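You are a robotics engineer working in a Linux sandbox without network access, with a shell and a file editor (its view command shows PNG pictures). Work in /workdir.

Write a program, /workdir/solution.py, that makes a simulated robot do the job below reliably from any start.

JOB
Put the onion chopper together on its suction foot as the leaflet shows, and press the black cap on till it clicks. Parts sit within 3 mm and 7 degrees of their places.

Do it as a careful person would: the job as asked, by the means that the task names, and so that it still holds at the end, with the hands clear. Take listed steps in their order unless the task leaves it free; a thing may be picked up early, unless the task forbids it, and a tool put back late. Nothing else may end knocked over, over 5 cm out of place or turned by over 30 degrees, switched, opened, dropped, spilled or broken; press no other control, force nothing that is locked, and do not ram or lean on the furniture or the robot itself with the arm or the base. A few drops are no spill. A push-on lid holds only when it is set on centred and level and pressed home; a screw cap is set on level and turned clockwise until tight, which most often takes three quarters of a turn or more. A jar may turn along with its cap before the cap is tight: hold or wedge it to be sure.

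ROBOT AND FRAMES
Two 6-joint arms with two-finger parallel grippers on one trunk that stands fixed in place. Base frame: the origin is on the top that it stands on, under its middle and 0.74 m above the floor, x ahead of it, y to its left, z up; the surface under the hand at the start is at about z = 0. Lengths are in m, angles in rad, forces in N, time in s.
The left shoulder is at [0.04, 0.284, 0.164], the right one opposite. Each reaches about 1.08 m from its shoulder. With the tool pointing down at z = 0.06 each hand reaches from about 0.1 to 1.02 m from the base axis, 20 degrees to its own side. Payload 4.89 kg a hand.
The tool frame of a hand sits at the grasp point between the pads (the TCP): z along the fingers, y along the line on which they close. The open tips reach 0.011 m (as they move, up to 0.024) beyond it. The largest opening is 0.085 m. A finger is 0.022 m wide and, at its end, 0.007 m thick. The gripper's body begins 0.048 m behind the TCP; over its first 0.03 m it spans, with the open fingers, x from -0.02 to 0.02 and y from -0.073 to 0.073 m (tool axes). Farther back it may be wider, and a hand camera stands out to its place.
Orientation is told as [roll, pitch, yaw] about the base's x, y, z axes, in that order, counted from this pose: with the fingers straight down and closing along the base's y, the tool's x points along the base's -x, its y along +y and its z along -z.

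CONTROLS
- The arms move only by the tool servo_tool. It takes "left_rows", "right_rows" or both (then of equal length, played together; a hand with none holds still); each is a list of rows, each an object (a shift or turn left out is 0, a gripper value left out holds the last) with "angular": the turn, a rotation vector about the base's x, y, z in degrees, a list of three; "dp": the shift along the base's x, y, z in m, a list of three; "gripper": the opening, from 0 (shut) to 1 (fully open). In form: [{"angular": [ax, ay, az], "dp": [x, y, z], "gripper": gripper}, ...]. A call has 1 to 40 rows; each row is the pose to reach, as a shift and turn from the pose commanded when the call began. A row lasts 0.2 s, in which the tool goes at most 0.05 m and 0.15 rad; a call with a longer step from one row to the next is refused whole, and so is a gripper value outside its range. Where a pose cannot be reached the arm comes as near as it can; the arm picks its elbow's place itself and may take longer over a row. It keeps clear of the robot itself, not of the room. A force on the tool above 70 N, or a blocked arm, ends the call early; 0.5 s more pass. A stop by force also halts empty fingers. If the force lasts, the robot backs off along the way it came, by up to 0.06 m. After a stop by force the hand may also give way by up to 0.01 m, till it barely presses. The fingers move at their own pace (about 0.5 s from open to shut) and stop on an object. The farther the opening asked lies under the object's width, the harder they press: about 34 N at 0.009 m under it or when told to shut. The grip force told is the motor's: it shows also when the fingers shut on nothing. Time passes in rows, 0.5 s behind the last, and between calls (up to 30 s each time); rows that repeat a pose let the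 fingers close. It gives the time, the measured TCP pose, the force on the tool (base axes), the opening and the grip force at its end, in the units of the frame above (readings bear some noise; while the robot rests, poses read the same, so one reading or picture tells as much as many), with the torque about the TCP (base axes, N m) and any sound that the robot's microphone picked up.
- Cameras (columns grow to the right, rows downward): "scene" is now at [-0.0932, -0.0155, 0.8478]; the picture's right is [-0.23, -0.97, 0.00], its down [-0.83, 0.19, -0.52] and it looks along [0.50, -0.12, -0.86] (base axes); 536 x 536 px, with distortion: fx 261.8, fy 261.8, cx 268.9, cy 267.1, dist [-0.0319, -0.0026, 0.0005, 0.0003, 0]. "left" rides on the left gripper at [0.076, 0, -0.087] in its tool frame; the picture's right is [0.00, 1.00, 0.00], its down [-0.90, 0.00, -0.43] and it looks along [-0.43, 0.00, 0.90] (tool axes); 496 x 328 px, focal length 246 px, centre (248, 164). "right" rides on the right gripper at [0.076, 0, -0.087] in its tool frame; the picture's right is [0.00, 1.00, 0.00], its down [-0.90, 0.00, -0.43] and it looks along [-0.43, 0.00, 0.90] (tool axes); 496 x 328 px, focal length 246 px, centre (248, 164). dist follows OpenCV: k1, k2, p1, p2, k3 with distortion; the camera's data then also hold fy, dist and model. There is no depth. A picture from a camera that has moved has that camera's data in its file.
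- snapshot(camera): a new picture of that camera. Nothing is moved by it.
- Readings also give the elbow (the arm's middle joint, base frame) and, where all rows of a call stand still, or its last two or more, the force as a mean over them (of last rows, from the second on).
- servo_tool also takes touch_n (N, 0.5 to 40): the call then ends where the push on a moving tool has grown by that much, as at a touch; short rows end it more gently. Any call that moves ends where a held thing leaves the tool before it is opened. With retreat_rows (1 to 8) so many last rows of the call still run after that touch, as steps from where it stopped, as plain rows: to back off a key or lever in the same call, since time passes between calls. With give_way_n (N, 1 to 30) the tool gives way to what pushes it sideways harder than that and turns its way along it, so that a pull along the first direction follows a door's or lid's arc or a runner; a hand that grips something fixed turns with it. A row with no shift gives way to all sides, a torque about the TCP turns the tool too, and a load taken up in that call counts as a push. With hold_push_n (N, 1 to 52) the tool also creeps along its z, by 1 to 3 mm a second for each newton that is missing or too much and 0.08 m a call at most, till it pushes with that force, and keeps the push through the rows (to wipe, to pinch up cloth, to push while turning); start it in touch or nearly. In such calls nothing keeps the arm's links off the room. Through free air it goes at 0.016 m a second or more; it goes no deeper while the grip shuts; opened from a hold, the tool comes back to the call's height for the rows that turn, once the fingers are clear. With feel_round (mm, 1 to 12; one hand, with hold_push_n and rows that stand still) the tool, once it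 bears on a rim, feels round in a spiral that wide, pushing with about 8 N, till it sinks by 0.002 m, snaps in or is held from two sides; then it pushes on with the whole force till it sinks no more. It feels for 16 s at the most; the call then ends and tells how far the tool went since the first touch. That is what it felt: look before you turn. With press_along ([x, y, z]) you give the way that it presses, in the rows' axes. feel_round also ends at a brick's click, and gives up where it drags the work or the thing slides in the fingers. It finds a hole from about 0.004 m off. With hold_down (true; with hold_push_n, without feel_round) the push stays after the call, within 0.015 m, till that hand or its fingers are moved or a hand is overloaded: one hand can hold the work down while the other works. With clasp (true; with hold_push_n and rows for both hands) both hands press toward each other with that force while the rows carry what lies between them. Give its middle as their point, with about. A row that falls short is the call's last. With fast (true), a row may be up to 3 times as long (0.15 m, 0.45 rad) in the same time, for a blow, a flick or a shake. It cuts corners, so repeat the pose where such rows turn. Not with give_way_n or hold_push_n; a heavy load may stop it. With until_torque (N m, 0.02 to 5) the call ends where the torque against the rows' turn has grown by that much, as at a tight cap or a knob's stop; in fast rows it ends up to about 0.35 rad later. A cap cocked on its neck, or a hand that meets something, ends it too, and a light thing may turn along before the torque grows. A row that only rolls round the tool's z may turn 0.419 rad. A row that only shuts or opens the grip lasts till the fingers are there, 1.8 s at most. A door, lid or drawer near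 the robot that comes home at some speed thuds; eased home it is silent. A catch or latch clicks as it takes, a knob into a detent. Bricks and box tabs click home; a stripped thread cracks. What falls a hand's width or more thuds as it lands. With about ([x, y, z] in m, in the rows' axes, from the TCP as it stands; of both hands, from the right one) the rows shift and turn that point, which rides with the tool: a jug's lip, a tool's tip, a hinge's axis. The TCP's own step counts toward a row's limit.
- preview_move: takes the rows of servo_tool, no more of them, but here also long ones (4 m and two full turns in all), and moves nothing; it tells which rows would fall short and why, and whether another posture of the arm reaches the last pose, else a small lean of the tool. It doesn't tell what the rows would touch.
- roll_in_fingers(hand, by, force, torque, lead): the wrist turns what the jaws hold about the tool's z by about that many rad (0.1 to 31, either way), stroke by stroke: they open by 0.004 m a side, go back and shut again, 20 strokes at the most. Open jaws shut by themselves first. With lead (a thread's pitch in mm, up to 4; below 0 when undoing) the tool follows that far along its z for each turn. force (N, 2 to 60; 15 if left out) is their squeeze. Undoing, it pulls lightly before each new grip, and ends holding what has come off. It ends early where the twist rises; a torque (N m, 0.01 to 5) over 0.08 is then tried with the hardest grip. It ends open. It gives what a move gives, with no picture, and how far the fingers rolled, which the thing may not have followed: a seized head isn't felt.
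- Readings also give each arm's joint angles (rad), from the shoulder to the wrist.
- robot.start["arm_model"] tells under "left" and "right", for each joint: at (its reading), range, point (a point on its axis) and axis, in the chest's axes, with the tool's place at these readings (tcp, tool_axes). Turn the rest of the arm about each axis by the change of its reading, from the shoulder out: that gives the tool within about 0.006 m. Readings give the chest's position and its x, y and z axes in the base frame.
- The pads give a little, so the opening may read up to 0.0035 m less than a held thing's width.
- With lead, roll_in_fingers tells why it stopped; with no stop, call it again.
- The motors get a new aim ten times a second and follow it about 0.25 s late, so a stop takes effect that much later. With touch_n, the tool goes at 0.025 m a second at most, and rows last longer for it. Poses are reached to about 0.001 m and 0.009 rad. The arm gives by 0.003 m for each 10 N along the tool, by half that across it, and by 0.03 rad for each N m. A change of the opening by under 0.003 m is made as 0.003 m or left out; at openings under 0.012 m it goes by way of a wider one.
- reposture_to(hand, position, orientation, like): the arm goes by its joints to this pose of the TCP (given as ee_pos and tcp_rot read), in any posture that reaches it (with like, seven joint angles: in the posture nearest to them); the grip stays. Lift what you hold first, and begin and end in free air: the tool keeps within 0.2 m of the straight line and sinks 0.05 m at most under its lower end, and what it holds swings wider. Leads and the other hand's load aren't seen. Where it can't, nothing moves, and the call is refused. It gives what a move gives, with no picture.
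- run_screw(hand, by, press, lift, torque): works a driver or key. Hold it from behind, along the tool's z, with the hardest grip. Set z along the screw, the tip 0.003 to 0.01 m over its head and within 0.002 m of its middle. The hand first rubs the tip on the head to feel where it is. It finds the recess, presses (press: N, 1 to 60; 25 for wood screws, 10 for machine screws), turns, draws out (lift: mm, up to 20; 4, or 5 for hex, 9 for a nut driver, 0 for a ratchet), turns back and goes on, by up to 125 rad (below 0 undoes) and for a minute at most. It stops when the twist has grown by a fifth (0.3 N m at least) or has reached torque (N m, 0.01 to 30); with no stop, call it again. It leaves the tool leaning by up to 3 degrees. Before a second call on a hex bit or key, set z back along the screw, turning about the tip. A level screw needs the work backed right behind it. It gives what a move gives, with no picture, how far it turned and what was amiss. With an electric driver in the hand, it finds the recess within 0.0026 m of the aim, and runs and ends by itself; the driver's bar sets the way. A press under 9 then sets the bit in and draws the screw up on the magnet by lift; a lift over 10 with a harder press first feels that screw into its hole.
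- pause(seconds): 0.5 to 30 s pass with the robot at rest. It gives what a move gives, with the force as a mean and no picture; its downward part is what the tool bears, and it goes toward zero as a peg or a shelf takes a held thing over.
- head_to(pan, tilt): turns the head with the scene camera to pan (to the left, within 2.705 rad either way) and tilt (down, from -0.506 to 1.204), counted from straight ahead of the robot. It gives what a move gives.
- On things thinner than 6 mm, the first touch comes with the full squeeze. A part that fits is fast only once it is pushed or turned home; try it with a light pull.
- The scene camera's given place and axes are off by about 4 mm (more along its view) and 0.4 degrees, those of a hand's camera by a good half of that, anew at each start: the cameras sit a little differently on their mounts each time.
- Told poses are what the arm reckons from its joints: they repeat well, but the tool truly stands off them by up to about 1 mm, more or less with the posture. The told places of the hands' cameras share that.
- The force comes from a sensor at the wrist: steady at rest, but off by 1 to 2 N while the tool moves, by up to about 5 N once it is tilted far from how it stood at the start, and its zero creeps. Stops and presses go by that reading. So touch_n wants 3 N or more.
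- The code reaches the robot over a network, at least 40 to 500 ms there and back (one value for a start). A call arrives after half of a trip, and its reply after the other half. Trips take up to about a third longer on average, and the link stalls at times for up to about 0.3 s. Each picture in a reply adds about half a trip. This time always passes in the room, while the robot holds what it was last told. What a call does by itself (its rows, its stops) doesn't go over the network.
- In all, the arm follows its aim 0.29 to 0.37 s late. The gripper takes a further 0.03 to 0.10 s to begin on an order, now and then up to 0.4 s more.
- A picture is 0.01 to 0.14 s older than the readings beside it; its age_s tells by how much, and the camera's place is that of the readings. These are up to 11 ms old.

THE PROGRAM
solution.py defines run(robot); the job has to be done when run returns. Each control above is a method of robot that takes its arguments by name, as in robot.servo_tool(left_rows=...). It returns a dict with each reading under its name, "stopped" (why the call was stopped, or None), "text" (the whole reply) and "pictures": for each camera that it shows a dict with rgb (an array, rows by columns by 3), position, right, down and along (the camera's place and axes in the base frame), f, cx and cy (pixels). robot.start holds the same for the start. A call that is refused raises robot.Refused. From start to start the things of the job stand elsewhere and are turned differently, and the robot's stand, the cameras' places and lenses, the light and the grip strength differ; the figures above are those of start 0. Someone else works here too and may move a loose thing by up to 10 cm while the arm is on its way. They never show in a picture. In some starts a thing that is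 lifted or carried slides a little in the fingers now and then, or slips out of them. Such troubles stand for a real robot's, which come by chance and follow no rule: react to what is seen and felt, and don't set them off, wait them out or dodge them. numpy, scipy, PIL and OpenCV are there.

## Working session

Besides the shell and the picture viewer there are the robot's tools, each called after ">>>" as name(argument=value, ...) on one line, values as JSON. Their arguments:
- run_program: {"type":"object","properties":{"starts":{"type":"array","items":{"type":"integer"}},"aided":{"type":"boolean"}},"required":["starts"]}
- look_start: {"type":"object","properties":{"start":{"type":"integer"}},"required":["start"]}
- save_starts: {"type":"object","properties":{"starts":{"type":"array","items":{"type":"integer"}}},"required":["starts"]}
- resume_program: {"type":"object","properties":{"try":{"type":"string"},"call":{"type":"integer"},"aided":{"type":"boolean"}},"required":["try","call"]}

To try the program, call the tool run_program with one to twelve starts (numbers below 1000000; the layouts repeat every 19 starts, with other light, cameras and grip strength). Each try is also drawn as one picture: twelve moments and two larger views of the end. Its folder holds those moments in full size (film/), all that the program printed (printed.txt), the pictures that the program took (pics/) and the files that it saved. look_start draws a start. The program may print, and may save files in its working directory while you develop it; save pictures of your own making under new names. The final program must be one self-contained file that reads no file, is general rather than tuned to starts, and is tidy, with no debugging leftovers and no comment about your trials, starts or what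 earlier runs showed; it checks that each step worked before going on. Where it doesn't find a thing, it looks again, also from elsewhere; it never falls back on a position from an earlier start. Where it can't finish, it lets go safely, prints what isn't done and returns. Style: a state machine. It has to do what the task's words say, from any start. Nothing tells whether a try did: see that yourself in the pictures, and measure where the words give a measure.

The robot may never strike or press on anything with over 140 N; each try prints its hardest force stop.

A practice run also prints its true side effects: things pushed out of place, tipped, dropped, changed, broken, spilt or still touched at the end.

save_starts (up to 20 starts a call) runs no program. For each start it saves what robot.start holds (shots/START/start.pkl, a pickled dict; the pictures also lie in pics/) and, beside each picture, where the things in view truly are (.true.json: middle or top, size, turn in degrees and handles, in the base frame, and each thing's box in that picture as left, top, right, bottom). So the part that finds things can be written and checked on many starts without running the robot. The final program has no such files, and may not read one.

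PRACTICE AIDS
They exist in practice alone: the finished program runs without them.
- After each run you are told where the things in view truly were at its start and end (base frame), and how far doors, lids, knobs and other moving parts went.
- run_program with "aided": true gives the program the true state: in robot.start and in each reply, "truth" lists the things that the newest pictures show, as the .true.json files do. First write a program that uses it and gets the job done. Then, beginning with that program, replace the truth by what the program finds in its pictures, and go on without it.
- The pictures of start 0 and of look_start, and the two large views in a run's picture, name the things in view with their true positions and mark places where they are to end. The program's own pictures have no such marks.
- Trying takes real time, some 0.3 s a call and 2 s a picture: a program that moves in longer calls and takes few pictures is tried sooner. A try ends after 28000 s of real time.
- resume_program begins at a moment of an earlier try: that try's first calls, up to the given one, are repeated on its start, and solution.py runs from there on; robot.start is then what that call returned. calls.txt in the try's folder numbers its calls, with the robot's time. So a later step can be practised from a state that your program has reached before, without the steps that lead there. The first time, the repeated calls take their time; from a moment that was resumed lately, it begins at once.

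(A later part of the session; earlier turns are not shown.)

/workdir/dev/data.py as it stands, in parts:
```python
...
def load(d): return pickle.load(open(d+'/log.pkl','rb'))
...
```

>>> run_program(starts=[63,64,69,70,71,72,73,74,75,57,58,59], aided=true)

```text
start 63: the program ran to its end; ended at 740 s after 336 calls; force stops 0; side effects: none; picture: runs/020_start63/film.png
truly, at the start (base frame, m): crank chopper bowl middle [0.145, 0.031, 0.04], turned 72.0 degrees; square spindle middle [0.415, 0.0, 0.062], turned 155.0 degrees; green paddle middle [0.243, 0.339, 0.01], turned -105.0 degrees; spacer ring middle [0.314, 0.211, 0.007], turned 0.0 degrees; orange paddle middle [0.578, 0.26, 0.01], turned 83.0 degrees; splash guard middle [0.483, -0.476, 0.007], turned -96.0 degrees; crank chopper lid middle [0.333, -0.205, 0.015], turned -57.0 degrees; spindle cap middle [0.306, -0.415, 0.008], turned 113.0 degrees; leaflet middle [0.636, -0.083, 0.133], turned -87.0 degrees
truly, at the end (base frame, m): crank chopper bowl middle [0.321, -0.05, 0.056], turned 104.0 degrees; crank chopper lid middle [0.321, -0.049, 0.103], turned -35.0 degrees; crank middle [0.321, -0.079, 0.14], turned -91.0 degrees; spindle cap middle [0.321, -0.049, 0.143], turned 158.0 degrees
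CARRY (bowl): it slipped out of the fingers
The chopper is together and the cap has clicked.

start 64: the program ran to its end; ended at 555 s after 261 calls; force stops 0; side effects: none; picture: runs/020_start64/film.png
truly, at the start (base frame, m): crank chopper bowl middle [0.448, 0.134, 0.04], turned -143.0 degrees; square spindle middle [0.183, 0.033, 0.062], turned -163.0 degrees; green paddle middle [0.272, 0.15, 0.01], turned -102.0 degrees; spacer ring middle [0.372, 0.405, 0.007], turned -87.0 degrees; orange paddle middle [0.419, 0.315, 0.01], turned 105.0 degrees; splash guard middle [0.619, -0.302, 0.007], turned 18.0 degrees; crank chopper lid middle [0.465, -0.219, 0.015], turned 79.0 degrees; crank middle [0.158, -0.145, 0.022], turned -155.0 degrees; spindle cap middle [0.328, -0.202, 0.008], turned -87.0 degrees; leaflet middle [0.678, 0.014, 0.133], turned -89.0 degrees
truly, at the end (base frame, m): crank chopper bowl middle [0.371, -0.05, 0.056], turned -162.0 degrees; square spindle middle [0.371, -0.05, 0.082], turned -92.0 degrees; green paddle middle [0.371, -0.05, 0.036], turned -92.0 degrees; spacer ring middle [0.371, -0.05, 0.053], turned -149.0 degrees; orange paddle middle [0.371, -0.05, 0.07], turned 178.0 degrees; splash guard middle [0.371, -0.051, 0.087], turned 61.0 degrees; crank chopper lid middle [0.372, -0.05, 0.103], turned 122.0 degrees; crank middle [0.371, -0.08, 0.14], turned -91.0 degrees; spindle cap middle [0.371, -0.05, 0.143], turned -66.0 degrees
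The chopper is together and the cap has clicked.

start 69: the program ran to its end; ended at 742 s after 391 calls; force stops 0; side effects: none; picture: runs/020_start69/film.png
truly, at the start (base frame, m): crank chopper bowl middle [0.38, 0.125, 0.04], turned -102.0 degrees; square spindle middle [0.317, 0.343, 0.062], turned -171.0 degrees; spacer ring middle [0.274, 0.053, 0.007], turned 165.0 degrees; orange paddle middle [0.004, 0.108, 0.01], turned 134.0 degrees; splash guard middle [0.315, -0.443, 0.007], turned 90.0 degrees; crank chopper lid middle [0.368, -0.235, 0.015], turned 153.0 degrees; crank middle [0.193, -0.272, 0.022], turned 66.0 degrees; leaflet middle [0.608, -0.167, 0.133], turned -92.0 degrees
truly, at the end (base frame, m): crank chopper bowl middle [0.271, -0.101, 0.056], turned -124.0 degrees; crank chopper lid middle [0.271, -0.102, 0.103], turned -163.0 degrees; crank middle [0.272, -0.133, 0.14], turned -89.0 degrees; spindle cap middle [0.271, -0.102, 0.143], turned -56.0 degrees
The chopper is together and the cap has clicked.

start 70: the program ran to its end; ended at 714 s after 329 calls; force stops 0; side effects: none; picture: runs/020_start70/film.png
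truly, at the start (base frame, m): crank chopper bowl middle [0.408, 0.143, 0.04], turned 180.0 degrees; square spindle middle [0.283, -0.066, 0.062], turned -147.0 degrees; green paddle middle [0.521, 0.262, 0.01], turned 61.0 degrees; spacer ring middle [0.229, 0.133, 0.007], turned 158.0 degrees; orange paddle middle [0.239, 0.202, 0.01], turned 21.0 degrees; splash guard middle [0.221, -0.224, 0.007], turned -57.0 degrees; crank chopper lid middle [0.433, -0.261, 0.015], turned -157.0 degrees; crank middle [0.286, 0.057, 0.022], turned 179.0 degrees; spindle cap middle [0.212, -0.102, 0.008], turned 157.0 degrees; leaflet middle [0.653, -0.092, 0.133], turned -83.0 degrees
truly, at the end (base frame, m): crank chopper bowl middle [0.371, -0.05, 0.056], turned 155.0 degrees; square spindle middle [0.371, -0.05, 0.082], turned 180.0 degrees; crank chopper lid middle [0.371, -0.05, 0.103], turned -118.0 degrees; crank middle [0.371, -0.081, 0.14], turned -89.0 degrees; spindle cap middle [0.371, -0.05, 0.143], turned 157.0 degrees
CARRY (bowl): it slipped out of the fingers
The chopper is together and the cap has clicked.

start 71: the program ran to its end; ended at 591 s after 299 calls; force stops 0; side effects: none; picture: runs/020_start71/film.png
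truly, at the start (base frame, m): crank chopper bowl middle [0.19, 0.143, 0.04], turned 124.0 degrees; square spindle middle [0.392, 0.253, 0.062], turned -9.0 degrees; green paddle middle [0.377, 0.147, 0.01], turned -52.0 degrees; spacer ring middle [0.311, 0.303, 0.007], turned -48.0 degrees; orange paddle middle [0.45, 0.381, 0.01], turned 37.0 degrees; crank chopper lid middle [0.382, -0.274, 0.015], turned 167.0 degrees; crank middle [0.24, -0.092, 0.022], turned -17.0 degrees; spindle cap middle [0.329, -0.156, 0.008], turned 140.0 degrees; leaflet middle [0.636, -0.117, 0.133], turned -78.0 degrees
truly, at the end (base frame, m): crank chopper bowl middle [0.371, -0.049, 0.056], turned 98.0 degrees; square spindle middle [0.371, -0.049, 0.082], turned -1.0 degrees; green paddle middle [0.371, -0.049, 0.036], turned -91.0 degrees; spacer ring middle [0.371, -0.049, 0.053], turned -90.0 degrees; orange paddle middle [0.371, -0.049, 0.07], turned -1.0 degrees; crank chopper lid middle [0.371, -0.05, 0.103], turned -152.0 degrees; crank middle [0.371, -0.08, 0.14], turned -91.0 degrees; spindle cap middle [0.371, -0.049, 0.143], turned 144.0 degrees
AIM (bowl): it is not where it was
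The chopper is together and the cap has clicked.

start 72: the program ran to its end; ended at 614 s after 292 calls; force stops 0; side effects: none; picture: runs/020_start72/film.png
truly, at the start (base frame, m): crank chopper bowl middle [0.48, 0.068, 0.04], turned 82.0 degrees; square spindle middle [0.238, 0.262, 0.062], turned -73.0 degrees; green paddle middle [0.246, 0.142, 0.01], turned 22.0 degrees; spacer ring middle [0.449, 0.175, 0.007], turned 161.0 degrees; orange paddle middle [0.478, 0.353, 0.01], turned -32.0 degrees; splash guard middle [0.128, -0.249, 0.007], turned -9.0 degrees; crank chopper lid middle [0.483, -0.234, 0.015], turned -174.0 degrees; crank middle [0.26, -0.135, 0.022], turned 45.0 degrees; spindle cap middle [0.502, -0.126, 0.008], turned -63.0 degrees; leaflet middle [0.687, -0.162, 0.133], turned -89.0 degrees
truly, at the end (base frame, m): crank chopper bowl middle [0.37, -0.05, 0.056], turned 58.0 degrees; square spindle middle [0.37, -0.05, 0.082], turned -91.0 degrees; splash guard middle [0.37, -0.05, 0.087], turned 10.0 degrees; crank chopper lid middle [0.371, -0.049, 0.103], turned -132.0 degrees; crank middle [0.371, -0.08, 0.14], turned -90.0 degrees; spindle cap middle [0.37, -0.05, 0.143], turned -39.0 degrees
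The chopper is together and the cap has clicked.

start 73: the program ran to its end; ended at 557 s after 263 calls; force stops 0; side effects: none; picture: runs/020_start73/film.png
truly, at the start (base frame, m): crank chopper bowl middle [0.417, 0.161, 0.04], turned -118.0 degrees; square spindle middle [0.169, 0.135, 0.062], turned 12.0 degrees; green paddle middle [0.378, 0.316, 0.01], turned -161.0 degrees; spacer ring middle [0.246, 0.205, 0.007], turned 124.0 degrees; orange paddle middle [0.562, 0.384, 0.01], turned -136.0 degrees; splash guard middle [0.408, -0.483, 0.007], turned -30.0 degrees; crank chopper lid middle [0.447, -0.129, 0.015], turned 0.0 degrees; crank middle [0.404, -0.319, 0.022], turned 84.0 degrees; spindle cap middle [0.305, -0.175, 0.008], turned -177.0 degrees; leaflet middle [0.701, 0.067, 0.133], turned -89.0 degrees
truly, at the end (base frame, m): crank chopper bowl middle [0.371, 0.0, 0.056], turned -141.0 degrees; square spindle middle [0.371, 0.0, 0.082], turned 89.0 degrees; green paddle middle [0.371, 0.0, 0.036], turned 89.0 degrees; spacer ring middle [0.371, 0.001, 0.053], turned 101.0 degrees; orange paddle middle [0.371, 0.0, 0.07], turned 179.0 degrees; splash guard middle [0.371, 0.0, 0.087], turned 37.0 degrees; crank chopper lid middle [0.372, 0.001, 0.103], turned 23.0 degrees; crank middle [0.371, -0.03, 0.14], turned -90.0 degrees; spindle cap middle [0.371, 0.0, 0.143], turned -155.0 degrees
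The chopper is together and the cap has clicked.

start 74: the program ran to its end; ended at 706 s after 285 calls; force stops 0; side effects: none; picture: runs/020_start74/film.png
truly, at the start (base frame, m): crank chopper bowl middle [0.416, -0.008, 0.04], turned 97.0 degrees; square spindle middle [0.188, 0.007, 0.062], turned 96.0 degrees; green paddle middle [0.355, 0.186, 0.01], turned -107.0 degrees; spacer ring middle [0.125, 0.012, 0.007], turned -84.0 degrees; orange paddle middle [0.106, 0.14, 0.01], turned 138.0 degrees; crank chopper lid middle [0.356, -0.425, 0.015], turned -9.0 degrees; crank middle [0.154, -0.216, 0.022], turned -31.0 degrees; spindle cap middle [0.445, -0.268, 0.008], turned -10.0 degrees; leaflet middle [0.651, -0.122, 0.133], turned -89.0 degrees
truly, at the end (base frame, m): crank chopper bowl middle [0.321, -0.2, 0.056], turned 74.0 degrees; square spindle middle [0.321, -0.201, 0.082], turned 1.0 degrees; crank chopper lid middle [0.322, -0.2, 0.103], turned 34.0 degrees; crank middle [0.322, -0.231, 0.14], turned -89.0 degrees; spindle cap middle [0.321, -0.201, 0.143], turned -7.0 degrees
The chopper is together and the cap has clicked.

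start 75: the program ran to its end; ended at 680 s after 315 calls; force stops 0; side effects: none; picture: runs/020_start75/film.png
truly, at the start (base frame, m): crank chopper bowl middle [0.435, 0.144, 0.04], turned 131.0 degrees; square spindle middle [0.362, 0.39, 0.062], turned -2.0 degrees; green paddle middle [0.279, 0.274, 0.01], turned 95.0 degrees; spacer ring middle [0.603, 0.32, 0.007], turned 124.0 degrees; orange paddle middle [0.125, -0.035, 0.01], turned -87.0 degrees; splash guard middle [0.406, -0.371, 0.007], turned -104.0 degrees; crank chopper lid middle [0.17, -0.264, 0.015], turned -140.0 degrees; crank middle [0.451, -0.234, 0.022], turned -35.0 degrees; spindle cap middle [0.288, -0.121, 0.008], turned -61.0 degrees; leaflet middle [0.654, -0.149, 0.133], turned -88.0 degrees
truly, at the end (base frame, m): crank chopper bowl middle [0.371, -0.049, 0.056], turned 109.0 degrees; square spindle middle [0.371, -0.05, 0.082], turned -1.0 degrees; crank chopper lid middle [0.372, -0.05, 0.103], turned -120.0 degrees; crank middle [0.371, -0.08, 0.14], turned -91.0 degrees; spindle cap middle [0.371, -0.05, 0.143], turned -32.0 degrees
CARRY (cap): it slipped out of the fingers
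The chopper is together and the cap has clicked.

start 57: the program ran to its end; ended at 683 s after 308 calls; force stops 0; side effects: none; picture: runs/020_start57/film.png
truly, at the start (base frame, m): crank chopper bowl middle [0.419, 0.071, 0.04], turned -106.0 degrees; square spindle middle [0.469, 0.315, 0.062], turned 71.0 degrees; green paddle middle [0.277, 0.166, 0.01], turned -116.0 degrees; spacer ring middle [0.432, 0.23, 0.007], turned 125.0 degrees; orange paddle middle [0.279, 0.045, 0.01], turned -51.0 degrees; splash guard middle [0.349, -0.417, 0.007], turned 165.0 degrees; crank chopper lid middle [0.189, -0.205, 0.015], turned -131.0 degrees; spindle cap middle [0.397, -0.042, 0.008], turned -56.0 degrees; leaflet middle [0.7, -0.231, 0.133], turned -91.0 degrees
truly, at the end (base frame, m): crank chopper bowl middle [0.371, -0.15, 0.056], turned -129.0 degrees; crank chopper lid middle [0.371, -0.151, 0.103], turned -111.0 degrees; crank middle [0.371, -0.181, 0.14], turned -91.0 degrees; spindle cap middle [0.371, -0.151, 0.143], turned -16.0 degrees
GRIP (orange): the fingers did not shut to its width
The chopper is together and the cap has clicked.

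start 58: the program ran to its end; ended at 660 s after 277 calls; force stops 0; side effects: none; picture: runs/020_start58/film.png
truly, at the start (base frame, m): crank chopper bowl middle [0.399, 0.073, 0.04], turned -114.0 degrees; square spindle middle [0.52, 0.082, 0.062], turned 107.0 degrees; green paddle middle [0.439, 0.333, 0.01], turned -122.0 degrees; spacer ring middle [0.226, 0.234, 0.007], turned 93.0 degrees; orange paddle middle [0.383, 0.245, 0.01], turned -179.0 degrees; splash guard middle [0.428, -0.525, 0.007], turned 34.0 degrees; crank chopper lid middle [0.445, -0.242, 0.015], turned 110.0 degrees; crank middle [0.134, -0.267, 0.022], turned -29.0 degrees; spindle cap middle [0.204, -0.14, 0.008], turned -12.0 degrees; leaflet middle [0.672, -0.002, 0.133], turned -95.0 degrees
truly, at the end (base frame, m): crank chopper bowl middle [0.371, -0.1, 0.056], turned -137.0 degrees; square spindle middle [0.371, -0.1, 0.082], turned -1.0 degrees; crank chopper lid middle [0.371, -0.1, 0.103], turned 134.0 degrees; crank middle [0.371, -0.131, 0.14], turned -90.0 degrees; spindle cap middle [0.371, -0.1, 0.143], turned -35.0 degrees
The chopper is together and the cap has clicked.

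start 59: the program ran to its end; ended at 609 s after 284 calls; force stops 0; side effects: none; picture: runs/020_start59/film.png
truly, at the start (base frame, m): crank chopper bowl middle [0.299, 0.13, 0.04], turned 9.0 degrees; square spindle middle [0.17, -0.039, 0.062], turned 112.0 degrees; green paddle middle [0.158, 0.043, 0.01], turned -156.0 degrees; spacer ring middle [0.399, 0.011, 0.007], turned 146.0 degrees; orange paddle middle [0.197, 0.319, 0.01], turned -90.0 degrees; splash guard middle [0.32, -0.563, 0.007], turned 34.0 degrees; crank chopper lid middle [0.366, -0.377, 0.015], turned -78.0 degrees; crank middle [0.163, -0.234, 0.022], turned 29.0 degrees; spindle cap middle [0.286, -0.044, 0.008], turned 14.0 degrees; leaflet middle [0.605, -0.132, 0.133], turned -92.0 degrees
truly, at the end (base frame, m): crank chopper bowl middle [0.271, -0.151, 0.056], turned -35.0 degrees; crank chopper lid middle [0.271, -0.152, 0.103], turned -34.0 degrees; crank middle [0.27, -0.183, 0.14], turned -91.0 degrees; spindle cap middle [0.271, -0.152, 0.143], turned 39.0 degrees
The chopper is together and the cap has clicked.
```

```bash
cd /workdir; cd dev; python3 ev.py '020_*' -m
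```

```text
== 020_start57
   153 GRIP RAISED Setback('the fingers did not shut to its width')
   257 APPROACH -> AIM crank right [0.245 -0.534 0.029] lean 0.30 twist 2.71 55 True cpu 4.5
   284 APPROACH -> AIM cap left [0.396 -0.040 0.028] lean 0.15 twist -0.92 52 True cpu 3.0
== 020_start58
   164 hold orange 0.83 [-1.0 0.0 -0.4 0.0 3.8 -0.4]
== 020_start59
   94 hold spindle 0.95 [2.3 0.0 -6.7 0.0 -0.3 0.0]
   153 hold spacer 0.70 [3.6 0.0 -4.4 0.0 1.5 0.0]
   155 THREAD -> RELEASE short 25.25 cpu 0.4 tries 3
   170 APPROACH -> AIM orange right [0.200 0.318 0.031] lean 0.15 twist 0.38 55 True cpu 1.6
   246 hold crank 0.84 [-2.2 0.0 0.7 0.0 3.2 -0.3]
   260 APPROACH -> AIM cap left [0.286 -0.044 0.028] lean 0.15 twist -0.76 52 True cpu 1.1
== 020_start63
   67 STOPPED stopped in row 8 (left hand): the held thing left the tool; the commanded pose is now the
   67 CARRY RAISED Setback('it slipped out of the fingers')
   199 hold orange 0.79 [1.8 0.0 -0.7 0.0 -3.3 0.1]
   267 APPROACH -> AIM crank left [0.134 -0.272 0.045] lean 0.00 twist 0.07 46 False cpu 6.1
   275 hold crank 0.74 [5.6 5.6 -7.7 6.1 -7.0 -0.3]
   312 APPROACH -> AIM cap right [0.305 -0.414 0.028] lean 0.15 twist 0.47 52 True cpu 1.5
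== 020_start64
   69 hold bowl 0.77 [-1.8 0.0 -7.2 0.0 1.2 0.0]
   111 hold green 0.76 [0.0 0.0 0.6 0.1 1.2 -7.2]
== 020_start69
   69 hold bowl 0.92 [-0.8 0.0 -6.2 0.0 0.9 0.0]
   205 APPROACH -> AIM green left [0.103 0.264 0.030] lean 0.80 twist -1.16 55 False cpu 90.3
   367 APPROACH -> AIM cap left [0.092 0.012 0.029] lean 0.50 twist -1.89 52 True cpu 2.3
== 020_start70
   68 STOPPED stopped in row 8 (left hand): the held thing left the tool; the commanded pose is now the
   68 CARRY RAISED Setback('it slipped out of the fingers')
   200 hold orange 0.81 [-0.1 0.0 -1.0 0.0 4.4 0.5]
   264 APPROACH -> AIM crank left [0.252 0.056 0.045] lean 0.00 twist -0.03 46 False cpu 2.2
== 020_start71
   63 AIM RAISED Setback('it is not where it was')
   63 find bowl 1 0.25 [141.6 176.5 0.0] 0.00
   63 AIM RAISED Setback('it is not where it was')
   143 hold green 0.73 [-1.4 0.0 -0.9 0.0 4.4 0.1]
   175 THREAD -> RELEASE short 28.19 cpu 0.4 tries 3
   275 APPROACH -> AIM cap right [0.327 -0.158 0.028] lean 0.15 twist 0.41 52 True cpu 1.1
== 020_start72
   78 hold bowl 0.79 [2.7 0.0 -1.6 0.0 -4.8 0.0]
   80 THREAD -> RELEASE short -1.26 cpu 0.7 tries 3
   146 THREAD -> RELEASE short 44.41 cpu 1.8 tries 5
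== 020_start73
== 020_start74
   137 APPROACH -> AIM spacer right [0.126 0.012 0.028] lean 0.15 twist 2.11 57 True cpu 3.1
   189 APPROACH -> AIM guard right [0.208 -0.498 0.031] lean 0.50 twist 0.54 56 True cpu 2.0
== 020_start75
   160 APPROACH -> AIM orange right [0.126 -0.038 0.032] lean 0.30 twist 0.69 55 True cpu 2.1
   254 APPROACH -> AIM cap right [0.287 -0.121 0.028] lean 0.15 twist -0.18 52 True cpu 1.1
   261 STOPPED stopped in row 4 (right hand): the held thing left the tool; the commanded pose is now the
   261 CARRY RAISED Setback('it slipped out of the fingers')
   291 APPROACH -> AIM cap right [0.286 -0.121 0.028] lean 0.15 twist -0.19 52 True cpu 2.5
SURVEY find: leaflet 0.41(64)/0.54, lid 0.72(71)/0.85, foot 0.73(71)/0.84, guard 0.73(70)/0.79, green 0.47(69)/0.66, orange 0.49(71)/0.63, spacer 0.45(71)/0.58, crank 0.49(58)/0.62, spindle 0.50(58)/0.64, cap 0.37(58)/0.50, bowl 0.32(63)/0.37
cal: cal 0.89(58)/0.91
AIM find: bowl 0.33(63)/0.39, spindle 0.49(70)/0.64, green 0.69(69)/0.72, spacer 0.52(72)/0.55, orange 0.51(59)/0.66, guard 0.68(59)/0.76, lid 0.76(64)/0.79, crank 0.54(74)/0.64, cap 0.38(72)/0.49
AIM fit: bowl 0.63(75)/0.80, spindle 0.89(57)/0.96, green 0.83(69)/0.88, spacer 0.85(71)/0.94, orange 0.80(57)/0.88, guard 0.92(59)/0.99, lid 0.95(69)/0.98, crank 0.60(70)/0.88, cap 0.84(58)/0.96
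THREAD hold: bowl 0.72(75)/0.81, spindle 0.90(75)/0.99, green 0.73(71)/0.83, spacer 0.70(59)/0.97, orange 0.70(59)/0.79, guard 0.76(69)/0.91, lid 0.83(59)/0.92, crank 0.78(71)/0.84, cap 0.76(72)/1.00
-short: -short -8.44(59)/-0.01
CHECK fit: bowl 0.65(64)/0.75, spindle 0.95(74)/0.98, green 0.84(74)/0.90, spacer 0.75(69)/0.79, orange 0.87(59)/0.91, guard 0.97(75)/0.99, lid 0.83(59)/0.87, crank 0.58(69)/0.75, cap 0.76(57)/0.85
-dist: bowl -2.28(74)/-1.53, spindle -3.17(74)/-2.58, green -3.53(72)/-1.96, spacer -1.81(74)/-1.45, orange -3.65(74)/-2.01, guard -2.39(72)/-1.54, lid -1.93(59)/-1.30, crank -3.20(58)/-1.89, cap -3.07(74)/-2.18
CHECK bestfit: shaft 0.34(74)/0.63
SET_DOWN hold: crank 0.74(63)/0.79, green 0.87(69)/0.87
```

View /workdir/runs/020_start64/film.png

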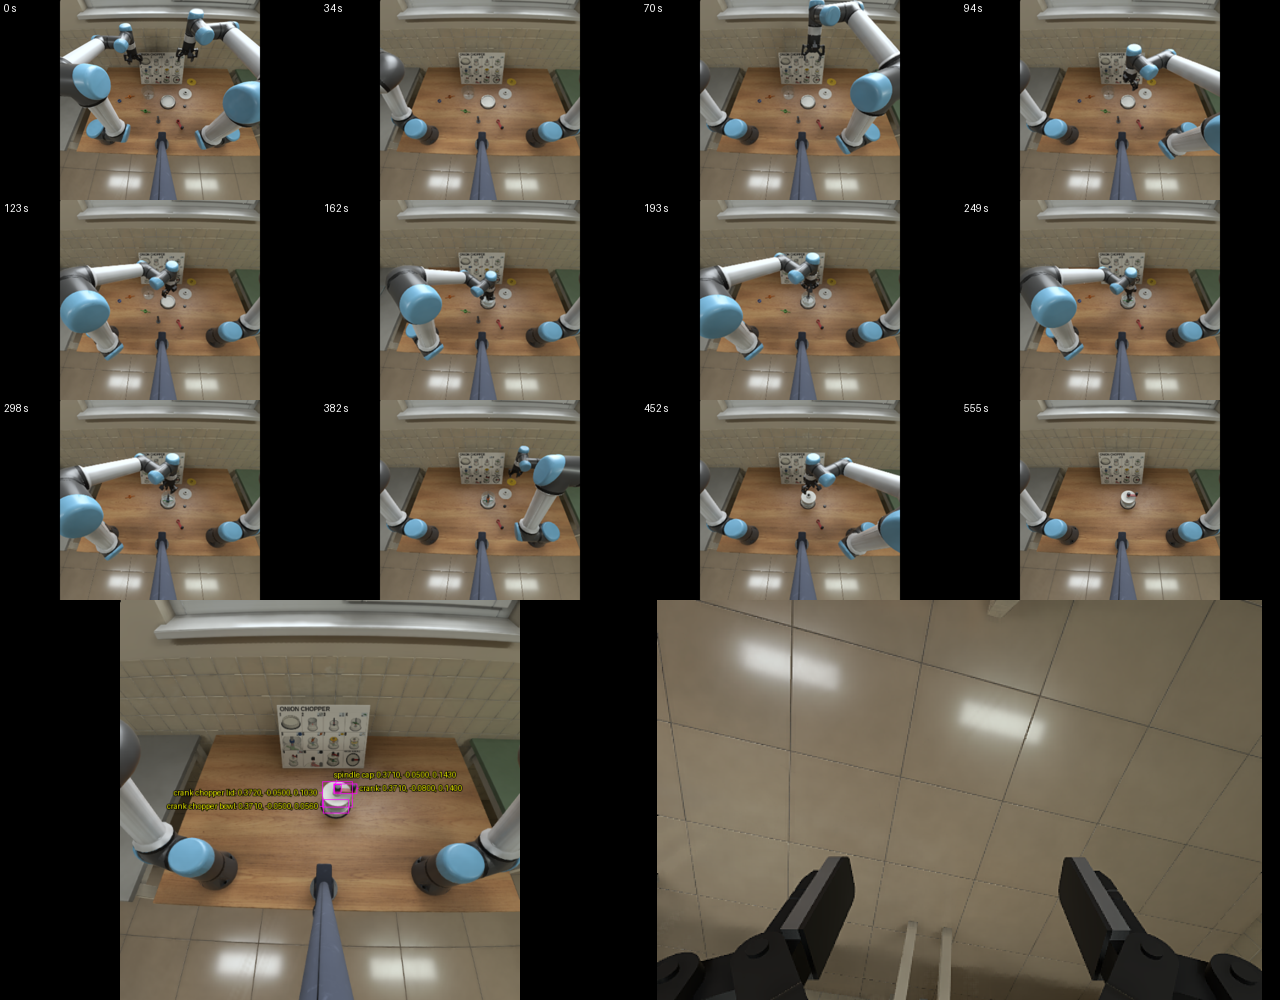

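```bash
cd /workdir; mkdir -p bak/v3b; cp src/*.py bak/v3b/; cd dev; python3 - <<'E'
from data import *
L=load('/workdir/runs/019_start56')
T={}
for n,k,o in L:
    for t in o.get('truth') or []: T[t['name']]=t
for n in ('crank','spacer ring','splash guard'): print(T[n])
print(list(T))
E
nproc
```

```text
{'name': 'crank', 'centre': [0.456, -0.217, 0.01], 'size': [0.089, 0.029, 0.044], 'yaw': 124.0, 'tilt': 159, 'foot_top_z': [-0.027, 0.047]}
{'name': 'spacer ring', 'centre': [0.421, 0.164, 0.016], 'size': [0.031, 0.031, 0.014], 'yaw': -86.0, 'tilt': 90, 'foot_top_z': [-0.006, 0.037]}
{'name': 'splash guard', 'centre': [0.392, -0.265, 0.007], 'size': [0.096, 0.096, 0.014], 'yaw': -75.0, 'tilt': 0, 'foot_top_z': [0.0, 0.014]}
['crank chopper bowl', 'square spindle', 'green paddle', 'spacer ring', 'orange paddle', 'splash guard', 'crank chopper lid', 'crank', 'spindle cap', 'leaflet']
2
```

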